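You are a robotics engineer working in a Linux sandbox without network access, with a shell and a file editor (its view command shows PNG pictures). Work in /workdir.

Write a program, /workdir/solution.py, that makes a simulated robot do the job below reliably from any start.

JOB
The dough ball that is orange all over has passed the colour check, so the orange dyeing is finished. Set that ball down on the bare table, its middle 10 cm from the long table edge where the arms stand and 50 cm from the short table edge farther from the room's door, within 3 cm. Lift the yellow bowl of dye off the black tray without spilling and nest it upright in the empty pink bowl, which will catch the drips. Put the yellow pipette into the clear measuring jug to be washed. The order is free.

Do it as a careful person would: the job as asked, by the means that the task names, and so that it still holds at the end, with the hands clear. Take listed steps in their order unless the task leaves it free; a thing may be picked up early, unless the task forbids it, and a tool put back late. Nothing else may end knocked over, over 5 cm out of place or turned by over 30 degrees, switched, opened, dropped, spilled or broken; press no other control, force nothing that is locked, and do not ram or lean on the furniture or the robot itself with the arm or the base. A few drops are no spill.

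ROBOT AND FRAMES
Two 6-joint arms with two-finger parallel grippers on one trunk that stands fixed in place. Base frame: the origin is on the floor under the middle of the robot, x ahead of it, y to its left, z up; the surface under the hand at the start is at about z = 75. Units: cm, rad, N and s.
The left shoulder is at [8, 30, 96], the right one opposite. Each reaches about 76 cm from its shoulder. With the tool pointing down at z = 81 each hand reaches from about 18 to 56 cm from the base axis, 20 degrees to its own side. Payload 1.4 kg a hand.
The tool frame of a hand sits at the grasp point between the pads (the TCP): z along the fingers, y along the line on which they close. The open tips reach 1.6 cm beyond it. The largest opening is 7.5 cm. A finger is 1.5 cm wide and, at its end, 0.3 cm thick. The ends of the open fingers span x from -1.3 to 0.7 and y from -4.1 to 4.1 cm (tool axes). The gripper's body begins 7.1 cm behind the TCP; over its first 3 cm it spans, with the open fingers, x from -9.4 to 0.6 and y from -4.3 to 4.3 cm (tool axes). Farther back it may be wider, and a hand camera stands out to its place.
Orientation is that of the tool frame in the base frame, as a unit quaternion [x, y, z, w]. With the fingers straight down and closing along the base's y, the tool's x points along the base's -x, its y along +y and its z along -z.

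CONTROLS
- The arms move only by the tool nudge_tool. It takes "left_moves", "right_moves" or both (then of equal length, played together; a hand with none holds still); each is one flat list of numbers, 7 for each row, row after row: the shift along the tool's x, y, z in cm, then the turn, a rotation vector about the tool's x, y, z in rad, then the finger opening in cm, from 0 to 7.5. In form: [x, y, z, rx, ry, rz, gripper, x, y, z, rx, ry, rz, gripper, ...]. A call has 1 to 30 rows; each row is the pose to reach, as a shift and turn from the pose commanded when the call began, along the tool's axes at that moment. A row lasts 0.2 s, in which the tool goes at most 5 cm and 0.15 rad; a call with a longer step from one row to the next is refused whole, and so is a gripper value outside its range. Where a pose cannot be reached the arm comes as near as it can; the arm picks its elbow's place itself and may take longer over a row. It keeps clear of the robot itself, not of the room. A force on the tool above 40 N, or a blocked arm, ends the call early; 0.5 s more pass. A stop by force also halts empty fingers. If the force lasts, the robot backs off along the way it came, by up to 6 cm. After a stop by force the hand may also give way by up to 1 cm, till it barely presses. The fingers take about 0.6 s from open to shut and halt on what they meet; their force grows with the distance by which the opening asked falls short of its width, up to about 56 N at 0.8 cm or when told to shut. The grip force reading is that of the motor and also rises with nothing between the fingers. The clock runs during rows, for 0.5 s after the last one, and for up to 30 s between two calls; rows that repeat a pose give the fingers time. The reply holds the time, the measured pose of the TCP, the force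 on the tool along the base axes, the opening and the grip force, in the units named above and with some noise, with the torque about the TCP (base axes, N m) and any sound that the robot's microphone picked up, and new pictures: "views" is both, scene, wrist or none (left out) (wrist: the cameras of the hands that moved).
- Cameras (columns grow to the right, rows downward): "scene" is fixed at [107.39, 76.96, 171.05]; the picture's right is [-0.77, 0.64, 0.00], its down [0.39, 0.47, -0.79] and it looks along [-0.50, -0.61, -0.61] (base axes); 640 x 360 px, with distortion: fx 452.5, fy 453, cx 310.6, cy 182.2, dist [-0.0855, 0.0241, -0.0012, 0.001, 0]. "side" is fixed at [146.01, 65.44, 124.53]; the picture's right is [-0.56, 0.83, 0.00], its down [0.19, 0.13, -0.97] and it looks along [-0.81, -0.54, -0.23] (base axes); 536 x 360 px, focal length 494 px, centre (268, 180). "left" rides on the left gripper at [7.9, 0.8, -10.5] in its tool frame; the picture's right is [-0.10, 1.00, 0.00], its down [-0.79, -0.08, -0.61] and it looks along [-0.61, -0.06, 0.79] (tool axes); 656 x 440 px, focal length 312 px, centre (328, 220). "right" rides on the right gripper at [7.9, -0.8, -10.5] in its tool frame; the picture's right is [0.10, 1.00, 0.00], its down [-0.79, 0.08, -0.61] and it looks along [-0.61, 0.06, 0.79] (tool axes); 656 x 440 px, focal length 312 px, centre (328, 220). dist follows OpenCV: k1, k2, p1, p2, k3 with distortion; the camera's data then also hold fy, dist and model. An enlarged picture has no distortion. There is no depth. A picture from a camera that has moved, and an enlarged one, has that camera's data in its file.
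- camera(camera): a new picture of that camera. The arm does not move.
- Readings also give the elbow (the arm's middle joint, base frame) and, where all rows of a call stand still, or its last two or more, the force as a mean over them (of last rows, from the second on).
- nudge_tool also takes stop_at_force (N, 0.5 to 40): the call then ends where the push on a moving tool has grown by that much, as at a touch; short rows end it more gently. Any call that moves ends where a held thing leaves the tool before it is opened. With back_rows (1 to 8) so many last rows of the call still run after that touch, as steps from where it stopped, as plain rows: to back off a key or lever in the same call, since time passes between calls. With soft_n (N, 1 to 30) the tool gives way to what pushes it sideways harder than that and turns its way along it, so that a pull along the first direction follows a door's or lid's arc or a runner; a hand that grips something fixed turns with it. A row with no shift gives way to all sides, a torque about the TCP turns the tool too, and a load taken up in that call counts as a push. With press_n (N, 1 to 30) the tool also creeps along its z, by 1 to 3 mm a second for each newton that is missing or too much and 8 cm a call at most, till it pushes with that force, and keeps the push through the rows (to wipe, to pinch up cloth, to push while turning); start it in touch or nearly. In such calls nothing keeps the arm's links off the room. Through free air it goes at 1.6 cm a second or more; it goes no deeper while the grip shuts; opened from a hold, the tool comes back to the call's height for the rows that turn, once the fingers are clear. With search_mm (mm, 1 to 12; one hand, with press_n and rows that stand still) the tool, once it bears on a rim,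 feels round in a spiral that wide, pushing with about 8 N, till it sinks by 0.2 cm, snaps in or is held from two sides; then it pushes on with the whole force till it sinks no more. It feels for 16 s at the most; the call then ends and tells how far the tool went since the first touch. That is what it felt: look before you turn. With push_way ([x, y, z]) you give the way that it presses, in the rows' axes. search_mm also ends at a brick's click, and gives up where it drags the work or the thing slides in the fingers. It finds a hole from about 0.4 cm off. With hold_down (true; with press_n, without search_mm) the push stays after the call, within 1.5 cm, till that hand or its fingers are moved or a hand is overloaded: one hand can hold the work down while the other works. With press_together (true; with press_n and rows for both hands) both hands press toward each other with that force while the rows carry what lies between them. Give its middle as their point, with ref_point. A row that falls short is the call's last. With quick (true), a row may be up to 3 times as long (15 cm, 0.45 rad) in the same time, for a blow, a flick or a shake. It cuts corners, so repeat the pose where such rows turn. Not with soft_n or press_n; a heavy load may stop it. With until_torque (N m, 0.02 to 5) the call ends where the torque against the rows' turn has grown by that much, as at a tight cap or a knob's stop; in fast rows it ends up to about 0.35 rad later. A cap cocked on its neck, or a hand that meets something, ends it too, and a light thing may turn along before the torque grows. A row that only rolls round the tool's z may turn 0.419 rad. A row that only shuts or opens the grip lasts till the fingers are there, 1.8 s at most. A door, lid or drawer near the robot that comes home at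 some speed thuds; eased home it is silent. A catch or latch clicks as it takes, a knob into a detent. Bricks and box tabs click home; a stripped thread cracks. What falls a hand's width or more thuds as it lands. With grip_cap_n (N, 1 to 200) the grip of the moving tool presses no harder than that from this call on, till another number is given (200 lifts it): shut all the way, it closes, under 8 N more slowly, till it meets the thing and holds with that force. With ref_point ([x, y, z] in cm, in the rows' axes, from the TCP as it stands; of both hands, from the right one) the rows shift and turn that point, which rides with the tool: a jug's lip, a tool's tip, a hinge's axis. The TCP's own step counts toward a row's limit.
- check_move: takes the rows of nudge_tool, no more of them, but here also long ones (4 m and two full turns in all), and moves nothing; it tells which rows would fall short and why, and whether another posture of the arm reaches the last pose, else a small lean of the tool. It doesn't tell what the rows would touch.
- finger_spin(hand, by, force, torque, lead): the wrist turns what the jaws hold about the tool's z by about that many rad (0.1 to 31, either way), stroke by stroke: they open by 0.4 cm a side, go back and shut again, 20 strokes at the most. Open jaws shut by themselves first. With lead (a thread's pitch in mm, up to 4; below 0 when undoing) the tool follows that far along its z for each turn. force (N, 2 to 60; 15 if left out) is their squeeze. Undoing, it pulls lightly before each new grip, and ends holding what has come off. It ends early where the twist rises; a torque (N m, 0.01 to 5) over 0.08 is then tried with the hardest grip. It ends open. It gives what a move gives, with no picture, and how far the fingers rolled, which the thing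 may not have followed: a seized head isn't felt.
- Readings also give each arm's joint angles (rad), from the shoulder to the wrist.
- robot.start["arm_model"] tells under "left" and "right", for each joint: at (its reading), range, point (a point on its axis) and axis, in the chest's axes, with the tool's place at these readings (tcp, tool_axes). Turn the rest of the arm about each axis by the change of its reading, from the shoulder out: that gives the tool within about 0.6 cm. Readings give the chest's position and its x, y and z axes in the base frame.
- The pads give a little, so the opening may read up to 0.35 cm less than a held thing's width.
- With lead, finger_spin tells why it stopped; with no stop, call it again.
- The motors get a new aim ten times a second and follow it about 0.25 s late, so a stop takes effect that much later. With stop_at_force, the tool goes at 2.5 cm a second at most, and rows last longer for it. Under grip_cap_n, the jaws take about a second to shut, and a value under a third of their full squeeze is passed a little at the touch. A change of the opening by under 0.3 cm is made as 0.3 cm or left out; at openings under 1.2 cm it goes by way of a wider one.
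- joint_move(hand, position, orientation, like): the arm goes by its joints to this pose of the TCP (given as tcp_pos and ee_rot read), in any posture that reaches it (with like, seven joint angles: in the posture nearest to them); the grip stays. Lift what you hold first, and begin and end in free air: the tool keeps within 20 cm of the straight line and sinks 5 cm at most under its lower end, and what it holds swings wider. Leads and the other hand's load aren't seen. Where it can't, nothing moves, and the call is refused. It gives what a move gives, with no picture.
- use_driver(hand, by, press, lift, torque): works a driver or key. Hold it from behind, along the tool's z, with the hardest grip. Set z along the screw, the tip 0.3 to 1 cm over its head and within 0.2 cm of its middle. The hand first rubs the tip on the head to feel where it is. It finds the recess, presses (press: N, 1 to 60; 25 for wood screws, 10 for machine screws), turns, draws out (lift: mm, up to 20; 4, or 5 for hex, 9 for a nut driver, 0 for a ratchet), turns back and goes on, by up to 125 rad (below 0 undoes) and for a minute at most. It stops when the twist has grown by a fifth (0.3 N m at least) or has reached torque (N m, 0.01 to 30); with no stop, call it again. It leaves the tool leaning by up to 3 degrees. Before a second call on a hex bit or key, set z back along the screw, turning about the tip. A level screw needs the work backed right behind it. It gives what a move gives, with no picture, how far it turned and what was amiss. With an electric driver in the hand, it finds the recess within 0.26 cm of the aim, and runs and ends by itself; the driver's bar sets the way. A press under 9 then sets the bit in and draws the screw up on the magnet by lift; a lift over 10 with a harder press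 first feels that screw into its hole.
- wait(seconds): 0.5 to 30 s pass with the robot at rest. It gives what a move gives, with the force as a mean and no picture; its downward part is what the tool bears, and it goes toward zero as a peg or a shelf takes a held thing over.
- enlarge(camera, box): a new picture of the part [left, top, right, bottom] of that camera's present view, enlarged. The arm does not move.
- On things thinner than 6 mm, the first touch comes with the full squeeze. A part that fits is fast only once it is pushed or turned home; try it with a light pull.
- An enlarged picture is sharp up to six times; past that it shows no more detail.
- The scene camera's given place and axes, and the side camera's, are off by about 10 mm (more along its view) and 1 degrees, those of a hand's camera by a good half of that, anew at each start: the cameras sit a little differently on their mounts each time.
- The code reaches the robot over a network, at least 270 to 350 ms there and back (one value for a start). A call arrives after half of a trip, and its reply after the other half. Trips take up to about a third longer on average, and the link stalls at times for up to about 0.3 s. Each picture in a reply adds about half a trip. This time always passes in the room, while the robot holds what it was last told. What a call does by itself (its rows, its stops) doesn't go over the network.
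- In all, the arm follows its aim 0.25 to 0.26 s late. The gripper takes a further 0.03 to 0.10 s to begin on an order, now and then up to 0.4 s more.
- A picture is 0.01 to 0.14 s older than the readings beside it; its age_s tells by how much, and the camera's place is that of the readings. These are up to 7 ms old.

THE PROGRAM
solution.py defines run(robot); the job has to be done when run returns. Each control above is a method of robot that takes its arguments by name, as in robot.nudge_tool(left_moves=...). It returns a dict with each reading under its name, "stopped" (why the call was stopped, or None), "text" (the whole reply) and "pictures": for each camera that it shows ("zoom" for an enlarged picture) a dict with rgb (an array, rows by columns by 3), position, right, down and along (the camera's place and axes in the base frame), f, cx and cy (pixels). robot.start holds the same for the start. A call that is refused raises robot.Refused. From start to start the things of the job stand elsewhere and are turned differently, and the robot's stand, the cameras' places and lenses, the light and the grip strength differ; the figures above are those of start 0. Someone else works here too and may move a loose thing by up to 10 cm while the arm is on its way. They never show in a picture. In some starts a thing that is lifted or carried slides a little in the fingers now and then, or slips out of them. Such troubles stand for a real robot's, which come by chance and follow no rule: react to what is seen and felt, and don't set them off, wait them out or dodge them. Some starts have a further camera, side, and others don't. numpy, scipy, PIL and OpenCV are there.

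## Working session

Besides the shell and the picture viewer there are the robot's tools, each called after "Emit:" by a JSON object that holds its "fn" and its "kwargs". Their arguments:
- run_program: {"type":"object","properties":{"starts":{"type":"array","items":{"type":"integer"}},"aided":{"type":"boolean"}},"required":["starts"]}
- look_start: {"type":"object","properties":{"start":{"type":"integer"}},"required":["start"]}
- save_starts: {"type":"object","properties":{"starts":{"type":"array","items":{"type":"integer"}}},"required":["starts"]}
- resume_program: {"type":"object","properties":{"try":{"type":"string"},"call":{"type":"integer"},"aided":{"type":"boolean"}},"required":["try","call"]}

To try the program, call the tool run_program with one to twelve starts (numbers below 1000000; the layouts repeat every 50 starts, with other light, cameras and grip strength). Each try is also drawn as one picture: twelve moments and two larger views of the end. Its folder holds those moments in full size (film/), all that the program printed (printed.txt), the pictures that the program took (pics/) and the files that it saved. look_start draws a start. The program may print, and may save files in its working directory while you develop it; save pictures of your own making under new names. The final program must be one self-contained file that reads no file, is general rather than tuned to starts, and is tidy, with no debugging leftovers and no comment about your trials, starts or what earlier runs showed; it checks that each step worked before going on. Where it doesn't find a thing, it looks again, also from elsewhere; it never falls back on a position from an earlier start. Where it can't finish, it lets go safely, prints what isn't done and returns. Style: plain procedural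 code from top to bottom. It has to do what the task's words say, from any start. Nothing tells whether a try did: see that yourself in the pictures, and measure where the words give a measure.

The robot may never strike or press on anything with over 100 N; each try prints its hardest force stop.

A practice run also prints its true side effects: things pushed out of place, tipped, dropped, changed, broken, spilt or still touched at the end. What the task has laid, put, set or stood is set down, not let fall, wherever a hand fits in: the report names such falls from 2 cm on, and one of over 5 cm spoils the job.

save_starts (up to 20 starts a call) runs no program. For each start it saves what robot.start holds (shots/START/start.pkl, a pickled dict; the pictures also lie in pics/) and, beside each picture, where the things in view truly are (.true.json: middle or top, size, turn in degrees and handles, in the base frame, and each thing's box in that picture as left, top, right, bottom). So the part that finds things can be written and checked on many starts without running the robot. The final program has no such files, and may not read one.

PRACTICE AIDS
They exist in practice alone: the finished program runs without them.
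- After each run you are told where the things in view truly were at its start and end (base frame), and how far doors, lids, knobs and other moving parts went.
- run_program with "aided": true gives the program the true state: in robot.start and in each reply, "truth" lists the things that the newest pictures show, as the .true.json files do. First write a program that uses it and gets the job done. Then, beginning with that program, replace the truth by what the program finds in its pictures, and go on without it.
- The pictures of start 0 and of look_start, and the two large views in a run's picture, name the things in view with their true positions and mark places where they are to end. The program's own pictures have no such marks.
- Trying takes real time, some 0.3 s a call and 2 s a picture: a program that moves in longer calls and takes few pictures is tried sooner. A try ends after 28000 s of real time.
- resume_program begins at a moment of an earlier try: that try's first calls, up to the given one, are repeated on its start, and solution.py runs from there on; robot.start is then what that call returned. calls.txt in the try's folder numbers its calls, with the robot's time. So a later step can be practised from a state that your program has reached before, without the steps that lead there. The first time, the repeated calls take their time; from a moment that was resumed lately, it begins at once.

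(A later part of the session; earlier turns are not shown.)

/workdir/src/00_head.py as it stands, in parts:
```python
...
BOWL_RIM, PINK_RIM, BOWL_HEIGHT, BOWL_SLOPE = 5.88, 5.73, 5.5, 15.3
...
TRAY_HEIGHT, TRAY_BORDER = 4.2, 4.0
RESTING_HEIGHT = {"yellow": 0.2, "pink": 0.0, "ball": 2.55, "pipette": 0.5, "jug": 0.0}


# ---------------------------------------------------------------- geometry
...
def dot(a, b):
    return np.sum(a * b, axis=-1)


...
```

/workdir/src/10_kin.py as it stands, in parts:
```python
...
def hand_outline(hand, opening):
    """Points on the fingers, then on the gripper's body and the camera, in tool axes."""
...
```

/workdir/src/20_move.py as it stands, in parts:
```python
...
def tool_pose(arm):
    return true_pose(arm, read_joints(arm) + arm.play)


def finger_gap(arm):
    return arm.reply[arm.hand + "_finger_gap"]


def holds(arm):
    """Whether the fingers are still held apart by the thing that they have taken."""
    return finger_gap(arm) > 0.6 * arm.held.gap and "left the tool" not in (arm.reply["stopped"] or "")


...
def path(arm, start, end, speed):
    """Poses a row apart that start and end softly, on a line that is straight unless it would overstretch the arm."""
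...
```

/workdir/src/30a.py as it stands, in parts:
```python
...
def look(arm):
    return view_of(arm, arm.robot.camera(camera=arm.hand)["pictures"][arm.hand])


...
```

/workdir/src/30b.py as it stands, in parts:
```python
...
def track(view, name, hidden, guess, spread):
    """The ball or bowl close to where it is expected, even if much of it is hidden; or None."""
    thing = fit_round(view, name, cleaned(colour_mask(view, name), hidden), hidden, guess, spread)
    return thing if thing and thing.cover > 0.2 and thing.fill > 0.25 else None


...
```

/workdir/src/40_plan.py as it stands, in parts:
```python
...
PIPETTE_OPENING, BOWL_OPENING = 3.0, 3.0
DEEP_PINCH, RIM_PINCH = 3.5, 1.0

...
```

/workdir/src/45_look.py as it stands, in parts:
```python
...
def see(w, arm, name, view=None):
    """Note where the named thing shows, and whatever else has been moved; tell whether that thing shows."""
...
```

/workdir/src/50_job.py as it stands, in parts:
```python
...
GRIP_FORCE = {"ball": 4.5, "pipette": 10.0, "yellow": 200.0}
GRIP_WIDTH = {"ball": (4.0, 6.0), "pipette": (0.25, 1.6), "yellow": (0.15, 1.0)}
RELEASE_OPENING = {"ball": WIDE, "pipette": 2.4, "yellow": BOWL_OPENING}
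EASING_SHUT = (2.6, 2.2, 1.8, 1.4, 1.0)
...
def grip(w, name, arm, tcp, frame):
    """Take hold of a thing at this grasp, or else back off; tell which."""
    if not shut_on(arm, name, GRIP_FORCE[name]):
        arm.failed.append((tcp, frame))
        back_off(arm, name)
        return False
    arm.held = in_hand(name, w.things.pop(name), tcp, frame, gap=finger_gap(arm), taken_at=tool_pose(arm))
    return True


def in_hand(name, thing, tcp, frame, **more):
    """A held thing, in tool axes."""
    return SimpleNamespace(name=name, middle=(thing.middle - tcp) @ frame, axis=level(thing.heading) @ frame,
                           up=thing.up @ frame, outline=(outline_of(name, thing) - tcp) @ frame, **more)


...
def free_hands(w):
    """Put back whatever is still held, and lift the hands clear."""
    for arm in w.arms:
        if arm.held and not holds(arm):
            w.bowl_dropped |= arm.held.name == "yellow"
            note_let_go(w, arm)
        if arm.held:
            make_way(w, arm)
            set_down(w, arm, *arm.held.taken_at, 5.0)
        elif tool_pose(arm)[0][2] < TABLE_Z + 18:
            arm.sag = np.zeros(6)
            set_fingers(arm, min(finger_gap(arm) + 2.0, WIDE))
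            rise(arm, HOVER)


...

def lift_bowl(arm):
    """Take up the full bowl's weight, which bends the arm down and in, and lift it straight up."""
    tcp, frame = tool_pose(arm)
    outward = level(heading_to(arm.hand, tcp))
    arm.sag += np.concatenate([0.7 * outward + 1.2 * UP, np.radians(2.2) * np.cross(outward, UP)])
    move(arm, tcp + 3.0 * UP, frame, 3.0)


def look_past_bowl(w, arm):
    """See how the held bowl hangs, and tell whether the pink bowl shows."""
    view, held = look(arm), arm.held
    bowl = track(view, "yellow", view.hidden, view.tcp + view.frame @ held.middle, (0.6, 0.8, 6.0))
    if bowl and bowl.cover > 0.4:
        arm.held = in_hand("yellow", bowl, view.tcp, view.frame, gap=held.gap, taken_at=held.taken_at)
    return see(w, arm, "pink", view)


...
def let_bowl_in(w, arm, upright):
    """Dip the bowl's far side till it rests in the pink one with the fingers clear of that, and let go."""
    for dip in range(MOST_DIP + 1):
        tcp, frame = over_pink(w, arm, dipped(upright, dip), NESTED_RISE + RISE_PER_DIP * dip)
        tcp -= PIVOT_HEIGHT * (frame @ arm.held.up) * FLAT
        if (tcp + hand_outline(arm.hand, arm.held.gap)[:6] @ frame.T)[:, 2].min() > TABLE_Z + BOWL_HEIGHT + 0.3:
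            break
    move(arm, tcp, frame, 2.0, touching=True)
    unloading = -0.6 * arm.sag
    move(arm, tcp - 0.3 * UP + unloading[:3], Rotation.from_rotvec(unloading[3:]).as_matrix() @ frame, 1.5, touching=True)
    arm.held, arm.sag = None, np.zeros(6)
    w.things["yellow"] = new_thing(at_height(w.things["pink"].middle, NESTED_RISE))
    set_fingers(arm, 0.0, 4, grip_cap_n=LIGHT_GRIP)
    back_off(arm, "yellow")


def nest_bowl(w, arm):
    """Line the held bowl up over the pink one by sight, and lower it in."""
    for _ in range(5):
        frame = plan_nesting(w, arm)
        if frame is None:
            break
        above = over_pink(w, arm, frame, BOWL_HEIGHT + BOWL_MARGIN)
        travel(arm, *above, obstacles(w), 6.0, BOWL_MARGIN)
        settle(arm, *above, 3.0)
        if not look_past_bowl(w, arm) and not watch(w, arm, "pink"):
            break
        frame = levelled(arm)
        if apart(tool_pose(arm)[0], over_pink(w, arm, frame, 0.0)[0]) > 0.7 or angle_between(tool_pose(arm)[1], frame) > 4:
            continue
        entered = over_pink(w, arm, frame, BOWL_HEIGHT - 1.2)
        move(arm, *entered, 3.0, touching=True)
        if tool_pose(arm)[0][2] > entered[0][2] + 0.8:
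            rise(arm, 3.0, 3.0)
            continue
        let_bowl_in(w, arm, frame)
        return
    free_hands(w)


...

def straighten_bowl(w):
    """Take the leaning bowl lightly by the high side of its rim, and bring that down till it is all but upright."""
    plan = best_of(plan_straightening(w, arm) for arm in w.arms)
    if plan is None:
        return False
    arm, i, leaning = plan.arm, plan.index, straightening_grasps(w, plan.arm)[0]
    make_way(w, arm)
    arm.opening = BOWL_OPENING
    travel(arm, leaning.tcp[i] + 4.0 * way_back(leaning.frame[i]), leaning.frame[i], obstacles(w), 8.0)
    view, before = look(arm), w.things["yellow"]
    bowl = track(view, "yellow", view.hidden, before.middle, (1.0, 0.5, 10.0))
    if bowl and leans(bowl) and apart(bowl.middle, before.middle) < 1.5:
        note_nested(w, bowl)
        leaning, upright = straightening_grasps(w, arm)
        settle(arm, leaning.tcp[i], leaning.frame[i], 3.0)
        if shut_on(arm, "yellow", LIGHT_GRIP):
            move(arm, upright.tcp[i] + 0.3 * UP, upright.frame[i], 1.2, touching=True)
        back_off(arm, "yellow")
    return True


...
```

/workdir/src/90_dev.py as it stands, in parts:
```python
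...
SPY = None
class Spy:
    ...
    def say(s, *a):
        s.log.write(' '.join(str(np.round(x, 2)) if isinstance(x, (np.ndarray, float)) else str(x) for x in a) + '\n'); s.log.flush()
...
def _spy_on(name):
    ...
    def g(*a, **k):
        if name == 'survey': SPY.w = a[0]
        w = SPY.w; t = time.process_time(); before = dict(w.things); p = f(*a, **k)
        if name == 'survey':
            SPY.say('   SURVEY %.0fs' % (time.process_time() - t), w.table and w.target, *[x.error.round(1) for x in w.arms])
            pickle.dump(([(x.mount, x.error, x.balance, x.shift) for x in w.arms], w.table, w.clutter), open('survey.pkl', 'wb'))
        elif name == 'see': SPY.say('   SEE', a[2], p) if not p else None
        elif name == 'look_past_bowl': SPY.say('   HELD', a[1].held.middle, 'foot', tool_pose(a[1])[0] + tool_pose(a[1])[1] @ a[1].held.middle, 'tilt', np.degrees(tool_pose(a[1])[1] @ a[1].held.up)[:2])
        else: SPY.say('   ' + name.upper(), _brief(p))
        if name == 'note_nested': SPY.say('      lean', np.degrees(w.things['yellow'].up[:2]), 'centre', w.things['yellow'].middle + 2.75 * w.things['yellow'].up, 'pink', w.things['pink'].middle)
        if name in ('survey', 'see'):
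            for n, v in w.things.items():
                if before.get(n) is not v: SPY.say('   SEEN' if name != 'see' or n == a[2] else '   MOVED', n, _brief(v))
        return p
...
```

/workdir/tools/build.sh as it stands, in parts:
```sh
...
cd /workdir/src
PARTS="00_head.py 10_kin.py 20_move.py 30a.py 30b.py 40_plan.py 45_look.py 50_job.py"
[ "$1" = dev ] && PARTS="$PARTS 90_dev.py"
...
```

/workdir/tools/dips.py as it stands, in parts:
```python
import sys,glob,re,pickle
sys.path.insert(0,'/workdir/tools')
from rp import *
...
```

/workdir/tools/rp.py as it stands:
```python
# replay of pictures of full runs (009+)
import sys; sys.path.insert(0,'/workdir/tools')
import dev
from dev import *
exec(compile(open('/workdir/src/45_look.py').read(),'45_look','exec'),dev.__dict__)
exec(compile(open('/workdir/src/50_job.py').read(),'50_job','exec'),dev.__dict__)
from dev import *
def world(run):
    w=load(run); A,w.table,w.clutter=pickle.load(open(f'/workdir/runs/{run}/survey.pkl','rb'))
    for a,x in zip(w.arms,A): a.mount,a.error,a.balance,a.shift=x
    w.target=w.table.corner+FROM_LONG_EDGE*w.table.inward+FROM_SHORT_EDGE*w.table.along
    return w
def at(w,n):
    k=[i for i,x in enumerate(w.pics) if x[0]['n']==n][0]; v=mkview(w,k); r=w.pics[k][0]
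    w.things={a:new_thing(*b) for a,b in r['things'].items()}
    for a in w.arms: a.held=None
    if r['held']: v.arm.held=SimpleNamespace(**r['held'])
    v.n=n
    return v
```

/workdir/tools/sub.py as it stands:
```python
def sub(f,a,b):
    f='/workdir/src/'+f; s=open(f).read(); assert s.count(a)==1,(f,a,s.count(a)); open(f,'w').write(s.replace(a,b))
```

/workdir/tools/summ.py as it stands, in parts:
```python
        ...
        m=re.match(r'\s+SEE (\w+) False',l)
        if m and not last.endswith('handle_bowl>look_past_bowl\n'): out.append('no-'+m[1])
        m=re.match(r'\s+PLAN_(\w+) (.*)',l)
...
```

```bash
cd /workdir && python3 tools/summ.py 049 | cut -c1-230; awk '/grip>shut_on>set_fingers 8/ && /handle_bowl/{on=1} on{print}' runs/049_start133/log.txt | head -42 | sed -E 's/_run>//; s/handle_bowl>//' | cut -c1-170
```

```text
049_start104 target[ 0.2 -0. ] wash:r ball:l0.26 bowl:l1.6 | err jug0.9 yel0.4 pin0.2 bal0.4 pip0.4 | settle 0.18 tilt 9.0 pink moved [0. 0.] yz 79.3
049_start11 target[ 0.2 -0.4] wash:r ball:l0.16 ball:r1.63 bowl:l1.73 | err jug0.7 yel0.3 pin0.2 bal0.4 pip0.6 | settle 0.26 tilt 8.0 pink moved [-0.8  0.2] yz 79.3
049_start127 target[ 0.  -0.2] wash:- rela:r5.46 wash:r ball:l0.14 ball:r1.64 bowl:l1.86 | err jug0.9 yel0.4 pin0.2 bal0.6 pip0.4 | settle 0.28 tilt 10.0 pink moved [-0.3  0.2] yz 79.5
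049_start133 target[ 0.1 -0.1] wash:- rela:r5.44 wash:r ball:l-0.38 ball:r1.64 bowl:l1.48 | err jug0.8 yel0.4 pin0.2 bal0.4 pip0.4 | settle 0.22 tilt 4.0 pink moved [0.6 0.2] yz 79.3
049_start27 target[ 0.1 -0.3] wash:- rela:r5.46 wash:r ball:l-0.11 ball:r1.64 bowl:l1.82 | err jug1.0 yel0.5 pin0.2 bal0.4 pip0.3 | settle 0.24 tilt 15.0 pink moved [0. 0.] yz 79.3
049_start28 target[0.1 0.1] wash:- rela:r5.48 wash:r ball:l0.41 bowl:l1.6 | err jug0.7 yel0.5 pin0.2 bal0.6 pip0.4 | settle 0.15 tilt 13.0 pink moved [-0.4  0.1] yz 79.5
049_start32 target[0.4 0. ] wash:r ball:l0.61 bowl:l1.85 | err jug0.5 yel0.3 pin0.2 bal0.5 pip0.2 | settle 0.26 tilt 13.0 pink moved [-0.3  0.2] yz 79.3
049_start38 target[ 0.2 -0. ] wash:- rela:r5.48 wash:r ball:l-0.46 ball:r1.57 bowl:l1.6 | err jug0.5 yel0.4 pin0.3 bal0.3 pip0.4 | settle 0.27 tilt 14.0 pink moved [0.1 0.1] yz 79.3
129 377.7 l grip>shut_on>set_fingers 8 [64.  13.8 78.4] D46.4 t41 r-42 F [-5  1  1] gap 0.54 51.3  
130 380.7 l lift_bowl>move 11 [63.9 13.8 81.2] D46.7 t41 r-42 F [ 2  0 -3] gap 0.38 51.0  
      TRUE yellow [66.5  8.8 78.5] 94.0 1
   PLAN_NESTING frame
131 387.7 l nest_bowl>travel 30 [50.3 26.3 86. ] D33.0 t38 r-33 F [ 8 -2 -3] gap 0.35 50.6  
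      TRUE yellow [53.1 21.3 83.1] 93.0 3
132 391.9 l nest_bowl>travel 17 [43.1 32.8 86.4] D26.0 t39 r-24 F [ 3 -1 -3] gap 0.32 50.7  
      TRUE yellow [46.  27.9 83.6] 91.0 4
133 393.7 l free_hands>set_fingers 4 [43.6 32.8 87. ] D26.0 t40 r-24 F [ 1  1 -1] gap 2.3 0.1  
      TRUE yellow [46.3 28.4 79.3] 92.0 
      TRUE pink [46.3 28.4 77.7] -68.0 
134 396.9 l free_hands>rise>move 12 [43.5 32.8 94. ] D29.8 t40 r-24 F [ 0 -1 -2] gap 2.3 0.0  
135 401.7 l bowl_done>bowl_in_pink>face>travel 20 [31.3 28.9 95.8] D34.1 t9 r0 F [0 0 0] gap 7.49 0.0  
136 None camera left bowl_done>bowl_in_pink
   NOTE_NESTED None
      lean [0.29 0.58] centre [46.2  28.34 79.15] pink [46.2  28.35 75.  ]
   BOWL_DONE True
137 407.4 l pipette_done>face>travel 21 [42.6 -0.7 99.3] D50.5 t18 r1 F [-6  6 -3] gap 7.49 0.0  
138 None camera left pipette_done
   SEEN jug middle=[ 64.3 -20.6  75. ] score=0.39
   IN_JUG True
139 414.2 l pipette_done>make_way>park>travel 26 [30.4 38.7 98.9] D37.2 t7 r-0 F [-2 -1 -2] gap 7.49 0.0  
140 418.4 r pipette_done>face>travel 17 [ 51.  -23.   95.8] D50.2 t9 r-1 F [ 1 -1  1] gap 7.49 0.1  
141 None camera right pipette_done
   SEEN jug middle=[ 64.1 -19.9  75. ] score=0.85
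   IN_JUG True
   PIPETTE_DONE True
142 422.4 r ball_done>look_for>face>travel 11 [ 37.3 -24.8  95.2] D38.5 t9 r-1 F [3 0 1] gap 7.49 0.1  
143 None camera right ball_done>look_for>see
   SEEN ball middle=[ 51.04 -22.46  77.56] cover=1.0 fill=0.9 score=0.9
   BALL_DONE True
144 426.4 r bowl_done>bowl_in_pink>make_way>park>travel 12 [ 30.7 -38.5  98.6] D37.2 t7 r0 F [-1  1 -2] gap 7.49 0.0  
145 429.2 l bowl_done>bowl_in_pink>face>travel 10 [32.2 28.8 95.7] D34.3 t10 r0 F [1 0 1] gap 7.49 0.0  
146 None camera left bowl_done>bowl_in_pink
   NOTE_NESTED None
      lean [-0.07  0.65] centre [46.23 28.36 79.16] pink [46.23 28.37 75.  ]
   BOWL_DONE True
147 432.6 l park_both>park>travel 10 [30.2 38.8 99. ] D37.1 t7 r-1 F [-2 -2 -2] gap 7.49 0.1  
```

```bash
cd /workdir && python3 - <<'EOF'
import sys; sys.path.insert(0,'/workdir/tools')
from sub import sub
sub('20_move.py','    return finger_gap(arm) > 0.6 * arm.held.gap and','    return finger_gap(arm) > 0.7 * GRIP_WIDTH[arm.held.name][0] and')
sub('50_job.py','GRIP_WIDTH = {"ball": (4.0, 6.0), "pipette": (0.25, 1.6), "yellow": (0.15, 1.0)}\n','')
sub('00_head.py','"jug": 0.0}\n','"jug": 0.0}\nGRIP_WIDTH = {"ball": (4.0, 6.0), "pipette": (0.25, 1.6), "yellow": (0.15, 1.0)}\n')
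sub('50_job.py','arm.held = in_hand(name, w.things.pop(name), tcp, frame, gap=finger_gap(arm), taken_at=tool_pose(arm))','arm.held = in_hand(name, w.things.pop(name), tcp, frame, tool_pose(arm))')
sub('50_job.py','''def in_hand(name, thing, tcp, frame, **more):
    """A held thing, in tool axes."""''','''def in_hand(name, thing, tcp, frame, put_back):
    """A held thing, in tool axes, with the pose at which it would stand in its old place again."""''')
sub('50_job.py','@ frame, **more)','@ frame, put_back=put_back)')
sub('50_job.py','*arm.held.taken_at, 5.0','*arm.held.put_back, 5.0')
sub('50_job.py','''def look_past_bowl(w, arm):
    """See how the held bowl hangs, and tell whether the pink bowl shows."""
    view, held = look(arm), arm.held
    bowl = track(view, "yellow", view.hidden, view.tcp + view.frame @ held.middle, (0.6, 0.8, 6.0))
    if bowl and bowl.cover > 0.4:
        arm.held = in_hand("yellow", bowl, view.tcp, view.frame, gap=held.gap, taken_at=held.taken_at)
    return see(w, arm, "pink", view)
''','''def look_at_held_bowl(arm):
    """Note how the bowl hangs in the fingers, and give the view."""
    view, held = look(arm), arm.held
    bowl = track(view, "yellow", view.hidden, view.tcp + view.frame @ held.middle, (0.6, 0.8, 6.0))
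    if bowl and bowl.cover > 0.4:
        slide = (bowl.middle - view.tcp) @ view.frame - held.middle
        tcp, frame = held.put_back
        arm.held = in_hand("yellow", bowl, view.tcp, view.frame, (tcp - frame @ slide, frame))
    return view


def fingertips(arm):
    return hand_outline(arm.hand, finger_gap(arm))[:6]


def pinch_depth(arm):
    """How far the fingers reach below the held bowl's rim."""
    return BOWL_HEIGHT - dot(fingertips(arm) - arm.held.middle, arm.held.up).min()
''')
sub('50_job.py','(tcp + hand_outline(arm.hand, arm.held.gap)[:6] @ frame.T)','(tcp + fingertips(arm) @ frame.T)')
sub('50_job.py','if not look_past_bowl(w, arm) and','if not see(w, arm, "pink", look_at_held_bowl(arm)) and')
sub('50_job.py','''            lift_bowl(arm)
            nest_bowl(w, arm)
''','''            lift_bowl(arm)
            look_at_held_bowl(arm)
            if pinch_depth(arm) > SAFE_PINCH:
                nest_bowl(w, arm)
            else:
                free_hands(w)
''')
sub('40_plan.py','DEEP_PINCH, RIM_PINCH = 3.5, 1.0','DEEP_PINCH, SAFE_PINCH, RIM_PINCH = 3.5, 2.5, 1.0')
s=open('src/90_dev.py').read()
s=s.replace("elif name == 'look_past_bowl': SPY.say('   HELD', a[1].held.middle, 'foot', tool_pose(a[1])[0] + tool_pose(a[1])[1] @ a[1].held.middle, 'tilt', np.degrees(tool_pose(a[1])[1] @ a[1].held.up)[:2])","elif name == 'look_at_held_bowl': SPY.say('   HELD', a[0].held.middle, 'foot', tool_pose(a[0])[0] + tool_pose(a[0])[1] @ a[0].held.middle, 'tilt', np.degrees(tool_pose(a[0])[1] @ a[0].held.up)[:2], 'depth', pinch_depth(a[0]))").replace("'look_past_bowl'","'look_at_held_bowl'")
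open('src/90_dev.py','w').write(s)
s=open('tools/dips.py').read().replace('arm.held.gap','finger_gap(arm)'); open('tools/dips.py','w').write(s)
EOF
grep -n "taken_at\|held.gap\|look_past" src/*.py exps/inject.py tools/summ.py; sed -i 's/handle_bowl>look_past_bowl/nest_bowl>look_at_held_bowl/' tools/summ.py; tools/build.sh dev
```

```text
tools/summ.py:21:        if m and not last.endswith('handle_bowl>look_past_bowl\n'): out.append('no-'+m[1])
1663 ../solution.py
```

Emit:
{"fn": "run_program", "kwargs": {"starts": [133,157,127,164,213,216,219,225], "aided": true}}

```text
start 133: the program ran to its end; ended at 489 s after 173 calls; force stops 0; side effects: none; picture: runs/050_start133/film.png
truly, at the start (base frame, cm): all-orange dough ball middle [63.0, 20.0, 77.7], turned 90.0 degrees; craft table middle [102.0, 20.0, 37.5], turned 90.0 degrees; plastic bowl middle [66.0, 9.0, 78.0], turned 90.0 degrees; plastic bowl middle [45.7, 28.2, 77.7], turned -68.0 degrees; yellow pipette middle [46.0, -8.1, 75.5], turned 110.0 degrees; measuring jug middle [65.5, -20.0, 82.2], turned 0.0 degrees; scrap of dried leaf middle [50.8, 18.2, 75.2], turned 90.0 degrees; dark dried chickpea middle [51.3, 9.8, 75.3], turned 90.0 degrees; dark dried chickpea middle [50.1, 7.9, 75.4], turned 90.0 degrees; yellow pipette bulb middle [43.8, -3.1, 75.7], slid to -0.0 (shut 0.0, open 0.6); steel mixing bowl middle [57.0, -54.0, 80.2], turned 90.0 degrees; orange-dotted dough ball middle [70.5, 22.0, 77.4], turned 90.0 degrees; dark dried chickpea middle [59.4, -4.1, 75.4], turned 90.0 degrees; lid middle [47.5, 67.0, 86.1], turned 98.0 degrees; dye bottle middle [47.5, 67.0, 80.8], turned 98.0 degrees; orange-flecked dough ball middle [72.5, 13.2, 77.4], turned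 90.0 degrees
truly, at the end (base frame, cm): all-orange dough ball middle [50.8, -22.1, 77.4], turned 61.0 degrees; craft table middle [102.0, 20.0, 37.5], turned 90.0 degrees; plastic bowl middle [45.4, 28.4, 79.3], turned 94.0 degrees; plastic bowl middle [45.4, 28.4, 77.7], turned -66.0 degrees; yellow pipette middle [66.2, -19.7, 82.2], turned -176.0 degrees; measuring jug middle [65.5, -20.0, 82.2], turned 0.0 degrees; lid middle [47.5, 67.0, 86.1], turned 98.0 degrees; steel mixing bowl middle [57.0, -54.0, 80.2], turned 90.0 degrees; scrap of dried leaf middle [50.8, 18.2, 75.2], turned 90.0 degrees; dye bottle middle [47.5, 67.0, 80.8], turned 98.0 degrees; lid middle [48.7, 73.8, 86.1], turned 80.0 degrees; dark dried chickpea middle [50.1, 7.9, 75.4], turned 90.0 degrees; dye bottle middle [48.7, 73.8, 80.8], turned 80.0 degrees
truly, parts that move: yellow pipette bulb slides from 0 (shut) to 6 (open) mm: -0 at the start, -0 to -0 on the way, -0 at the end; kitchen scale tare button slides from 0 (shut) to 2 (open) mm: -0 at the start, -0 to -0 on the way, -0 at the end
All three steps are done.

start 157: the program ran to its end; ended at 511 s after 182 calls; force stops 0; side effects: something was spilt; picture: runs/050_start157/film.png
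truly, at the start (base frame, cm): all-orange dough ball middle [68.0, 20.0, 77.7], turned 90.0 degrees; craft table middle [107.0, 20.0, 37.5], turned 90.0 degrees; plastic bowl middle [71.0, 9.0, 78.0], turned 90.0 degrees; plastic bowl middle [51.1, 36.1, 77.7], turned 87.0 degrees; yellow pipette middle [53.3, -3.6, 75.5], turned -88.0 degrees; measuring jug middle [70.5, -20.0, 82.2], turned 0.0 degrees; scrap of dried leaf middle [55.8, 18.2, 75.2], turned 90.0 degrees; yellow pipette bulb middle [53.8, -9.0, 75.7], slid to -0.0 (shut 0.0, open 0.6); dark dried chickpea middle [56.3, 9.8, 75.3], turned 90.0 degrees; dark dried chickpea middle [55.1, 7.9, 75.4], turned 90.0 degrees; steel mixing bowl middle [62.0, -54.0, 80.2], turned 90.0 degrees; orange-dotted dough ball middle [75.5, 22.0, 77.4], turned 90.0 degrees; lid middle [52.5, 67.0, 86.1], turned 98.0 degrees; dye bottle middle [52.5, 67.0, 80.8], turned 98.0 degrees; orange-flecked dough ball middle [77.5, 13.2, 77.4], turned 90.0 degrees; split dough ball middle [82.1, 28.1, 77.4], turned 90.0 degrees
truly, at the end (base frame, cm): all-orange dough ball middle [55.5, -21.8, 77.4], turned 60.0 degrees; craft table middle [107.0, 20.0, 37.5], turned 90.0 degrees; plastic bowl middle [51.9, 36.1, 79.3], turned 128.0 degrees; plastic bowl middle [51.9, 36.1, 77.7], turned 128.0 degrees; yellow pipette middle [72.1, -19.4, 82.5], turned -172.0 degrees; measuring jug middle [70.5, -20.0, 82.2], turned 0.0 degrees; lid middle [52.5, 67.0, 86.1], turned 98.0 degrees; steel mixing bowl middle [62.0, -54.0, 80.2], turned 90.0 degrees; dye bottle middle [52.5, 67.0, 80.8], turned 98.0 degrees; scrap of dried leaf middle [55.8, 18.2, 75.2], turned 90.0 degrees; lid middle [53.7, 73.8, 86.1], turned 80.0 degrees
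truly, parts that move: yellow pipette bulb slides from 0 (shut) to 6 (open) mm: -0 at the start, -0 to -0 on the way, -0 at the end; kitchen scale tare button slides from 0 (shut) to 2 (open) mm: -0 at the start, -0 to -0 on the way, -0 at the end; red-stained pipette bulb slides from 0 (shut) to 6 (open) mm: -0 at the start, -0 to -0 on the way, -0 at the end
All three steps are done.

start 127: the program ran to its end; ended at 460 s after 154 calls; force stops 0; side effects: none; picture: runs/050_start127/film.png
truly, at the start (base frame, cm): all-orange dough ball middle [58.0, 15.0, 77.7], turned 90.0 degrees; craft table middle [97.0, 15.0, 37.5], turned 90.0 degrees; plastic bowl middle [61.0, 4.0, 78.0], turned 90.0 degrees; plastic bowl middle [40.1, 32.2, 77.7], turned -80.0 degrees; yellow pipette middle [45.3, -14.9, 75.5], turned 102.0 degrees; measuring jug middle [60.5, -25.0, 82.2], turned 0.0 degrees; scrap of dried leaf middle [45.8, 13.2, 75.2], turned 90.0 degrees; yellow pipette bulb middle [43.8, -9.7, 75.7], slid to -0.0 (shut 0.0, open 0.6); dark dried chickpea middle [54.4, -9.1, 75.4], turned 90.0 degrees; dark dried chickpea middle [46.3, 4.8, 75.3], turned 90.0 degrees; dark dried chickpea middle [45.1, 2.9, 75.4], turned 90.0 degrees; orange-dotted dough ball middle [65.5, 17.0, 77.4], turned 90.0 degrees; lid middle [42.5, 62.0, 86.1], turned 98.0 degrees; steel mixing bowl middle [52.0, -59.0, 80.2], turned 90.0 degrees; dye bottle middle [42.5, 62.0, 80.8], turned 98.0 degrees; split dough ball middle [72.1, 23.1, 77.4], turned 90.0 degrees
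truly, at the end (base frame, cm): all-orange dough ball middle [45.9, -26.7, 77.4], turned 60.0 degrees; craft table middle [97.0, 15.0, 37.5], turned 90.0 degrees; plastic bowl middle [40.0, 32.2, 79.3], turned 99.0 degrees; plastic bowl middle [40.0, 32.2, 77.7], turned -81.0 degrees; yellow pipette middle [60.5, -24.9, 81.9], turned 178.0 degrees; measuring jug middle [60.5, -25.0, 82.2], turned 0.0 degrees; lid middle [42.5, 62.0, 86.1], turned 98.0 degrees; dye bottle middle [42.5, 62.0, 80.8], turned 98.0 degrees; steel mixing bowl middle [52.0, -59.0, 80.2], turned 90.0 degrees; lid middle [43.7, 68.8, 86.1], turned 80.0 degrees; dye bottle middle [43.7, 68.8, 80.8], turned 80.0 degrees; scrap of dried leaf middle [45.8, 13.2, 75.2], turned 90.0 degrees; lid middle [42.5, 75.6, 86.1], turned 93.0 degrees; dye bottle middle [42.5, 75.6, 80.8], turned 93.0 degrees; plastic bowl middle [58.5, 65.0, 77.7], turned 90.0 degrees; dark dried chickpea middle [46.3, 4.8, 75.3], turned 90.0 degrees
truly, parts that move: yellow pipette bulb slides from 0 (shut) to 6 (open) mm: -0 at the start, -0 to -0 on the way, -0 at the end; red-stained pipette bulb slides from 0 (shut) to 6 (open) mm: -0 at the start, -0 to -0 on the way, -0 at the end; kitchen scale tare button slides from 0 (shut) to 2 (open) mm: -0 at the start, -0 to -0 on the way, -0 at the end
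All three steps are done.

start 164: the program ran to its end; ended at 408 s after 137 calls; force stops 0; side effects: none; picture: runs/050_start164/film.png
truly, at the start (base frame, cm): all-orange dough ball middle [58.0, 20.0, 77.7], turned 90.0 degrees; craft table middle [97.0, 20.0, 37.5], turned 90.0 degrees; plastic bowl middle [61.0, 9.0, 78.0], turned 90.0 degrees; plastic bowl middle [39.9, 38.9, 77.7], turned -88.0 degrees; yellow pipette middle [40.6, -7.0, 75.5], turned -121.0 degrees; measuring jug middle [60.5, -20.0, 82.2], turned 0.0 degrees; scrap of dried leaf middle [45.8, 18.2, 75.2], turned 90.0 degrees; yellow pipette bulb middle [38.2, -11.8, 75.7], slid to -0.0 (shut 0.0, open 0.6); dark dried chickpea middle [46.3, 9.8, 75.3], turned 90.0 degrees; dark dried chickpea middle [45.1, 7.9, 75.4], turned 90.0 degrees; steel mixing bowl middle [52.0, -54.0, 80.2], turned 90.0 degrees; orange-dotted dough ball middle [65.5, 22.0, 77.4], turned 90.0 degrees; dark dried chickpea middle [54.4, -4.1, 75.4], turned 90.0 degrees; split dough ball middle [72.1, 28.1, 77.4], turned 90.0 degrees; orange-flecked dough ball middle [67.5, 13.2, 77.4], turned 90.0 degrees; kitchen scale middle [72.0, -34.5, 75.9], turned 94.0 degrees
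truly, at the end (base frame, cm): all-orange dough ball middle [45.7, -21.9, 77.4], turned 62.0 degrees; craft table middle [97.0, 20.0, 37.5], turned 90.0 degrees; plastic bowl middle [39.7, 38.9, 79.3], turned 93.0 degrees; plastic bowl middle [39.7, 38.9, 77.7], turned -87.0 degrees; yellow pipette middle [60.2, -19.6, 81.8], turned -168.0 degrees; measuring jug middle [60.5, -20.0, 82.2], turned 0.0 degrees; steel mixing bowl middle [52.0, -54.0, 80.2], turned 90.0 degrees; lid middle [42.5, 67.0, 86.1], turned 98.0 degrees; scrap of dried leaf middle [45.8, 18.2, 75.2], turned 90.0 degrees; dye bottle middle [42.5, 67.0, 80.8], turned 98.0 degrees; lid middle [43.7, 73.8, 86.1], turned 80.0 degrees; dark dried chickpea middle [46.3, 9.8, 75.3], turned 90.0 degrees; dark dried chickpea middle [45.1, 7.9, 75.4], turned 90.0 degrees; dye bottle middle [43.7, 73.8, 80.8], turned 80.0 degrees; orange-dotted dough ball middle [65.5, 22.0, 77.4], turned 90.0 degrees
truly, parts that move: yellow pipette bulb slides from 0 (shut) to 6 (open) mm: -0 at the start, -0 to -0 on the way, -0 at the end; kitchen scale tare button slides from 0 (shut) to 2 (open) mm: -0 at the start, -0 to -0 on the way, -0 at the end
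All three steps are done.

start 213: the program ran to its end; ended at 415 s after 137 calls; force stops 0; side effects: none; picture: runs/050_start213/film.png
truly, at the start (base frame, cm): all-orange dough ball middle [63.0, 20.0, 77.7], turned 90.0 degrees; craft table middle [102.0, 20.0, 37.5], turned 90.0 degrees; plastic bowl middle [66.0, 9.0, 78.0], turned 90.0 degrees; plastic bowl middle [45.5, 27.2, 77.7], turned -106.0 degrees; yellow pipette middle [44.0, 9.9, 75.5], turned -46.0 degrees; measuring jug middle [65.5, -20.0, 82.2], turned 0.0 degrees; scrap of dried leaf middle [50.8, 18.2, 75.2], turned 90.0 degrees; dark dried chickpea middle [51.3, 9.8, 75.3], turned 90.0 degrees; dark dried chickpea middle [50.1, 7.9, 75.4], turned 90.0 degrees; yellow pipette bulb middle [48.0, 6.3, 75.7], slid to -0.0 (shut 0.0, open 0.6); steel mixing bowl middle [57.0, -54.0, 80.2], turned 90.0 degrees; orange-dotted dough ball middle [70.5, 22.0, 77.4], turned 90.0 degrees; dark dried chickpea middle [59.4, -4.1, 75.4], turned 90.0 degrees; lid middle [47.5, 67.0, 86.1], turned 98.0 degrees; orange-flecked dough ball middle [72.5, 13.2, 77.4], turned 90.0 degrees; split dough ball middle [77.1, 28.1, 77.4], turned 90.0 degrees
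truly, at the end (base frame, cm): all-orange dough ball middle [50.8, -22.1, 77.4], turned 44.0 degrees; craft table middle [102.0, 20.0, 37.5], turned 90.0 degrees; plastic bowl middle [45.1, 27.2, 79.3], turned 95.0 degrees; plastic bowl middle [45.1, 27.2, 77.7], turned -105.0 degrees; yellow pipette middle [65.9, -19.7, 82.1], turned -168.0 degrees; measuring jug middle [65.5, -20.0, 82.2], turned 0.0 degrees; lid middle [47.5, 67.0, 86.1], turned 98.0 degrees; steel mixing bowl middle [57.0, -54.0, 80.2], turned 90.0 degrees; scrap of dried leaf middle [50.8, 18.2, 75.2], turned 90.0 degrees; dye bottle middle [47.5, 67.0, 80.8], turned 98.0 degrees; lid middle [48.7, 73.8, 86.1], turned 80.0 degrees; dark dried chickpea middle [50.1, 7.9, 75.4], turned 90.0 degrees; dye bottle middle [48.7, 73.8, 80.8], turned 80.0 degrees
truly, parts that move: yellow pipette bulb slides from 0 (shut) to 6 (open) mm: -0 at the start, -0 to -0 on the way, -0 at the end; kitchen scale tare button slides from 0 (shut) to 2 (open) mm: -0 at the start, -0 to -0 on the way, -0 at the end
All three steps are done.

start 216: the program ran to its end; ended at 459 s after 156 calls; force stops 0; side effects: none; picture: runs/050_start216/film.png
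truly, at the start (base frame, cm): all-orange dough ball middle [58.0, 20.0, 77.7], turned 90.0 degrees; craft table middle [97.0, 20.0, 37.5], turned 90.0 degrees; plastic bowl middle [61.0, 9.0, 78.0], turned 90.0 degrees; plastic bowl middle [42.0, 27.0, 77.7], turned 90.0 degrees; yellow pipette middle [36.8, 10.0, 75.5], turned 81.0 degrees; measuring jug middle [60.5, -20.0, 82.2], turned 0.0 degrees; scrap of dried leaf middle [45.8, 18.2, 75.2], turned 90.0 degrees; yellow pipette bulb middle [37.2, 15.3, 75.7], slid to -0.0 (shut 0.0, open 0.6); dark dried chickpea middle [46.3, 9.8, 75.3], turned 90.0 degrees; dark dried chickpea middle [45.1, 7.9, 75.4], turned 90.0 degrees; steel mixing bowl middle [52.0, -54.0, 80.2], turned 90.0 degrees; orange-dotted dough ball middle [65.5, 22.0, 77.4], turned 90.0 degrees; dark dried chickpea middle [54.4, -4.1, 75.4], turned 90.0 degrees; split dough ball middle [72.1, 28.1, 77.4], turned 90.0 degrees; orange-flecked dough ball middle [67.5, 13.2, 77.4], turned 90.0 degrees; kitchen scale middle [72.0, -34.5, 75.9], turned 94.0 degrees
truly, at the end (base frame, cm): all-orange dough ball middle [46.4, -22.4, 77.4], turned 79.0 degrees; craft table middle [97.0, 20.0, 37.5], turned 90.0 degrees; plastic bowl middle [41.4, 27.4, 79.5], turned 97.0 degrees; plastic bowl middle [41.4, 27.4, 77.7], turned 93.0 degrees; yellow pipette middle [60.2, -19.6, 81.7], turned -170.0 degrees; measuring jug middle [60.5, -20.0, 82.2], turned 0.0 degrees; steel mixing bowl middle [52.0, -54.0, 80.2], turned 90.0 degrees; lid middle [42.5, 67.0, 86.1], turned 98.0 degrees; scrap of dried leaf middle [45.8, 18.2, 75.2], turned 90.0 degrees; dye bottle middle [42.5, 67.0, 80.8], turned 98.0 degrees; lid middle [43.7, 73.8, 86.1],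 turned 80.0 degrees; dark dried chickpea middle [45.1, 7.9, 75.4], turned 90.0 degrees; dye bottle middle [43.7, 73.8, 80.8], turned 80.0 degrees; orange-dotted dough ball middle [65.5, 22.0, 77.4], turned 90.0 degrees
truly, parts that move: yellow pipette bulb slides from 0 (shut) to 6 (open) mm: -0 at the start, -0 to -0 on the way, -0 at the end; kitchen scale tare button slides from 0 (shut) to 2 (open) mm: -0 at the start, -0 to -0 on the way, -0 at the end
All three steps are done.

start 219: the program ran to its end; ended at 475 s after 162 calls; force stops 0; side effects: none; picture: runs/050_start219/film.png
truly, at the start (base frame, cm): all-orange dough ball middle [58.0, 20.0, 77.7], turned 90.0 degrees; craft table middle [97.0, 20.0, 37.5], turned 90.0 degrees; plastic bowl middle [61.0, 9.0, 78.0], turned 90.0 degrees; plastic bowl middle [40.5, 28.0, 77.7], turned -23.0 degrees; yellow pipette middle [45.9, -8.7, 75.5], turned 105.0 degrees; measuring jug middle [60.5, -20.0, 82.2], turned 0.0 degrees; scrap of dried leaf middle [45.8, 18.2, 75.2], turned 90.0 degrees; dark dried chickpea middle [46.3, 9.8, 75.3], turned 90.0 degrees; dark dried chickpea middle [45.1, 7.9, 75.4], turned 90.0 degrees; steel mixing bowl middle [52.0, -54.0, 80.2], turned 90.0 degrees; orange-dotted dough ball middle [65.5, 22.0, 77.4], turned 90.0 degrees; yellow pipette bulb middle [44.1, -3.6, 75.7], slid to -0.0 (shut 0.0, open 0.6); dark dried chickpea middle [54.4, -4.1, 75.4], turned 90.0 degrees; split dough ball middle [72.1, 28.1, 77.4], turned 90.0 degrees; orange-flecked dough ball middle [67.5, 13.2, 77.4], turned 90.0 degrees; kitchen scale middle [72.0, -34.5, 75.9], turned 94.0 degrees
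truly, at the end (base frame, cm): all-orange dough ball middle [45.4, -22.0, 77.4], turned 44.0 degrees; craft table middle [97.0, 20.0, 37.5], turned 90.0 degrees; plastic bowl middle [40.7, 27.7, 79.3], turned 96.0 degrees; plastic bowl middle [40.7, 27.7, 77.7], turned -24.0 degrees; yellow pipette middle [60.7, -19.3, 82.0], turned -172.0 degrees; measuring jug middle [60.5, -20.0, 82.2], turned 0.0 degrees; steel mixing bowl middle [52.0, -54.0, 80.2], turned 90.0 degrees; lid middle [42.5, 67.0, 86.1], turned 98.0 degrees; scrap of dried leaf middle [45.8, 18.2, 75.2], turned 90.0 degrees; dye bottle middle [42.5, 67.0, 80.8], turned 98.0 degrees; lid middle [43.7, 73.8, 86.1], turned 80.0 degrees; dark dried chickpea middle [45.1, 7.9, 75.4], turned 90.0 degrees; dye bottle middle [43.7, 73.8, 80.8], turned 80.0 degrees; orange-dotted dough ball middle [65.5, 22.0, 77.4], turned 90.0 degrees
truly, parts that move: yellow pipette bulb slides from 0 (shut) to 6 (open) mm: -0 at the start, -0 to -0 on the way, -0 at the end; kitchen scale tare button slides from 0 (shut) to 2 (open) mm: -0 at the start, -0 to -0 on the way, -0 at the end
All three steps are done.

start 225: the program ran to its end; ended at 452 s after 158 calls; force stops 0; side effects: none; picture: runs/050_start225/film.png
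truly, at the start (base frame, cm): all-orange dough ball middle [68.0, 25.0, 77.7], turned 90.0 degrees; craft table middle [107.0, 25.0, 37.5], turned 90.0 degrees; plastic bowl middle [71.0, 14.0, 78.0], turned 90.0 degrees; plastic bowl middle [50.3, 34.5, 77.7], turned 113.0 degrees; yellow pipette middle [48.9, 3.2, 75.5], turned 134.0 degrees; measuring jug middle [70.5, -15.0, 82.2], turned 0.0 degrees; scrap of dried leaf middle [55.8, 23.2, 75.2], turned 90.0 degrees; yellow pipette bulb middle [44.9, 6.8, 75.7], slid to -0.0 (shut 0.0, open 0.6); steel mixing bowl middle [62.0, -49.0, 80.2], turned 90.0 degrees; orange-dotted dough ball middle [75.5, 27.0, 77.4], turned 90.0 degrees; dark dried chickpea middle [64.4, 0.9, 75.4], turned 90.0 degrees; orange-flecked dough ball middle [77.5, 18.2, 77.4], turned 90.0 degrees; split dough ball middle [82.1, 33.1, 77.4], turned 90.0 degrees; lid middle [52.5, 72.0, 86.1], turned 98.0 degrees; kitchen scale middle [82.0, -29.5, 75.9], turned 94.0 degrees; dye bottle middle [52.5, 72.0, 80.8], turned 98.0 degrees
truly, at the end (base frame, cm): all-orange dough ball middle [55.5, -17.0, 77.4], turned 45.0 degrees; craft table middle [107.0, 25.0, 37.5], turned 90.0 degrees; plastic bowl middle [50.4, 34.5, 79.3], turned 89.0 degrees; plastic bowl middle [50.4, 34.5, 77.7], turned 109.0 degrees; yellow pipette middle [72.3, -13.5, 82.6], turned -157.0 degrees; measuring jug middle [70.5, -15.0, 82.2], turned 0.0 degrees; steel mixing bowl middle [62.0, -49.0, 80.2], turned 90.0 degrees; scrap of dried leaf middle [55.8, 23.2, 75.2], turned 90.0 degrees; lid middle [52.5, 72.0, 86.1], turned 98.0 degrees; dark dried chickpea middle [55.1, 12.9, 75.4], turned 90.0 degrees; dye bottle middle [52.5, 72.0, 80.8], turned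 98.0 degrees
truly, parts that move: yellow pipette bulb slides from 0 (shut) to 6 (open) mm: -0 at the start, -0 to -0 on the way, -0 at the end; kitchen scale tare button slides from 0 (shut) to 2 (open) mm: -0 at the start, -0 to -0 on the way, -0 at the end; red-stained pipette bulb slides from 0 (shut) to 6 (open) mm: -0 at the start, -0 to -0 on the way, -0 at the end
All three steps are done.
```

```bash
cd /workdir && for r in runs/050*; do echo $r $(grep HELD $r/log.txt | awk '{print $NF}'); done; python3 tools/inlog.py straighten_bowl 050 | cut -c1-200; python3 tools/dips.py 050; awk '/let_bowl_in>move/{on=1} on{print}' runs/050_start157/log.txt | head -60 | sed -E 's/_run>//; s/handle_bowl>//; s/straighten_bowl/ST/; s/set_fingers/sf/' | cut -c1-150
```

```text
runs/050_start127 3.45 3.02
runs/050_start133 3.39 3.41
runs/050_start157 3.32 2.97
runs/050_start164 3.74 3.73
runs/050_start213 3.78 3.77
runs/050_start216 3.53 3.54
runs/050_start219 3.35 3.3 3.45
runs/050_start225 3.71 3.73
050_133 #146 Y80.5 t14 |f0.83/0 |f0.45/6 P(0.4 t2) |mv Y79.9 t6 Y79.5 t2 |open |back
050_157 #158 Y80.6 t10 |f0.94/0 Y79.9 t5 P(0.4 y+13 t5) |f0.0/45 Y79.3 t0 P(0.8 y+19) |open |back
050_216 #129 Y80.7 t15 |f0.94/0 |f0.39/6 P(0.3) |mv Y80.2 t8 Y79.7 t3 P(0.4) |open |back
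050_219 #136 Y80.6 t13 |f0.92/0 Y79.8 t5 |f0.4/7 P(0.3) |mv Y79.4 t1 |open |back
050_225 #132 Y80.6 t15 |f0.36/7 |mv Y80.1 t8 P(0.5) Y79.4 t1 |open |back
050_start127 depth 3.0 dip 10 clear 0.3 sagz 0.8 actual 0.0 open:t0
050_start133 depth 3.4 dip 13 clear 0.4 sagz 1.3 actual 0.3
050_start157 depth 3.0 dip 10 clear 0.4 sagz 1.4 actual 0.3 mv:P0.3
050_start164 depth 3.7 dip 15 clear 0.4 sagz 0.9 actual 0.3 open:t0
050_start213 depth 3.8 dip 15 clear 0.4 sagz 1.1 actual 0.1 mv:P0.3 open:t0
050_start216 depth 3.5 dip 14 clear 0.5 sagz 1.1 actual 0.2
050_start219 depth 3.4 dip 13 clear 0.4 sagz 0.7 actual 0.2
050_start225 depth 3.7 dip 15 clear 0.4 sagz 1.4 actual 0.2 mv:P0.4
148 430.7 l nest_bowl>let_bowl_in>move 23 [48.7 40.3 82.9] D31.0 t39 r-17 F [-4 -1  0] gap 0.51 59.1  
      TRUE yellow [50.9 36.  80.6] 91.0 10
         miss [-0.2 -0.1  0.2] 0.5 sag [ 0.9 -0.   1.4]
149 433.5 l nest_bowl>let_bowl_in>move 10 [48.8 40.3 82.7] D30.8 t40 r-17 F [-1  1  2] gap 0.51 58.9  
      TRUE pink [51.  35.8 77.7] 96.0 
         miss [ 0.4 -0.1  1.1] 1.8 sag [ 0.9 -0.   1.4]
150 435.1 l nest_bowl>let_bowl_in>sf 4 [48.8 40.3 82.7] D30.9 t40 r-17 F [-4  0  2] gap 0.55 6.8  
151 437.2 l nest_bowl>let_bowl_in>back_off>sf 5 [48.8 40.3 82.7] D30.9 t40 r-17 F [-4 -1  2] gap 3.04 0.1  
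152 440.2 l nest_bowl>let_bowl_in>back_off>move 11 [47.8 39.9 85.4] D30.8 t39 r-17 F [ 3  1 -1] gap 3.04 0.1  
153 443.1 l nest_bowl>let_bowl_in>back_off>rise>move 10 [47.8 39.9 90.4] D32.8 t40 r-17 F [ 0  0 -3] gap 3.04 0.1  
154 447.1 l bowl_done>bowl_in_pink>face>travel 16 [37.3 34.1 96. ] D37.2 t14 r-3 F [-1  1 -2] gap 7.49 0.1  
155 None camera left bowl_done>bowl_in_pink
   NOTE_NESTED None
      lean [ 3.04 -8.44] centre [51.31 35.72 80.03] pink [51.36 35.57 75.  ]
   BOWL_DONE False
156 449.4 l bowl_in_pink>face>travel 4 [37.2 34.6 95.7] D37.4 t13 r-3 F [-4  0 -2] gap 7.49 0.0  
157 None camera left bowl_in_pink
   NOTE_NESTED None
      lean [ 3.97 -8.42] centre [51.21 35.75 80.03] pink [51.28 35.6  75.  ]
   PLAN_STRAIGHTENING arm=left score=6.72
   PLAN_STRAIGHTENING None
158 454.6 l ST>travel 17 [47.7 40.1 88.2] D45.5 t7 r-24 F [-5 -2 -1] gap 2.89 0.1  
159 None camera left ST
   NOTE_NESTED None
      lean [ 3.72 -8.4 ] centre [51.03 35.71 80.15] pink [51.1  35.55 75.  ]
160 458.6 l ST>settle>settle>move 13 [47.7 40.1 84.2] D44.1 t8 r-24 F [1 0 2] gap 2.89 0.0  
         settled [0.04 0.16 0.01] 0.3 at [47.51 39.74 84.34]
161 460.1 l ST>shut_on>sf 1 [47.7 40.1 84.2] D44.1 t8 r-24 F [-1  0  2] gap 2.46 0.2  
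162 461.6 l ST>shut_on>sf 1 [47.7 40.1 84.1] D44.1 t8 r-24 F [-2 -1  0] gap 2.07 0.2  
163 463.3 l ST>shut_on>sf 1 [47.6 40.  83.8] D43.9 t8 r-24 F [0 0 0] gap 1.68 0.1  
164 464.3 l ST>shut_on>sf 1 [47.6 40.  83.8] D43.9 t8 r-24 F [0 0 1] gap 1.29 0.1  
165 465.3 l ST>shut_on>sf 1 [47.6 40.  83.8] D43.9 t8 r-24 F [-2 -1  0] gap 0.94 0.0  
      TRUE yellow [51.3 35.6 79.9] 109.0 5
      TRUE pink [51.3 35.5 78.4] 109.0 5
166 467.9 l ST>shut_on>sf 8 [47.5 39.9 83.8] D43.9 t8 r-24 F [-5 -1  1] gap 0.0 45.3  
      TRUE yellow [51.8 36.1 79.3] 128.0 
      TRUE pink [51.9 36.1 77.7] 128.0 
167 470.0 l ST>back_off>sf 5 [47.5 40.  83.8] D43.9 t8 r-24 F [-4 -1  0] gap 3.0 0.1  
168 473.0 l ST>back_off>move 11 [47.2 40.  86.6] D44.6 t7 r-24 F [ 1 -1 -2] gap 3.0 0.1  
169 475.8 l ST>back_off>rise>move 10 [47.2 40.  91.6] D46.4 t8 r-24 F [ 0  0 -3] gap 3.0 0.0  
170 479.6 l bowl_done>bowl_in_pink>face>travel 14 [37.1 34.2 96. ] D37.0 t14 r-3 F [4 1 1] gap 7.49 0.0  
171 None camera left bowl_done>bowl_in_pink
   NOTE_NESTED None
      lean [0.35 1.09] centre [51.81 35.86 79.28] pink [51.82 35.88 75.  ]
   BOWL_DONE True
172 485.4 l pipette_done>face>travel 22 [ 43.3   0.1 100.6] D48.9 t24 r-4 F [-5  4 -4] gap 7.49 0.0  
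173 None camera left pipette_done
   SEEN jug middle=[ 69.2 -20.3  75. ] score=0.41
   IN_JUG True
174 492.0 l pipette_done>make_way>park>travel 25 [30.4 39.2 98.8] D36.2 t11 r-3 F [-1  0 -2] gap 7.49 0.1  
175 496.7 r pipette_done>face>travel 19 [ 53.5 -22.5  97. ] D49.6 t18 r4 F [-8 -2 -2] gap 7.49 0.0  
176 None camera right pipette_done
   SEEN jug middle=[ 69.2 -19.7  75. ] score=0.84
   IN_JUG True
   PIPETTE_DONE True
177 500.5 r ball_done>look_for>face>travel 10 [ 41.4 -23.7  96.2] D39.7 t17 r3 F [4 0 0] gap 7.49 0.0  
178 None camera right ball_done>look_for>see
   SEEN ball middle=[ 55.25 -21.65  77.52] cover=1.0 fill=0.91 score=0.91
   BALL_DONE True
179 505.1 r bowl_done>bowl_in_pink>make_way>park>travel 14 [ 30.4 -39.6  99.3] D35.5 t15 r2 F [ 2 -1  2] gap 7.49 0.0  
```

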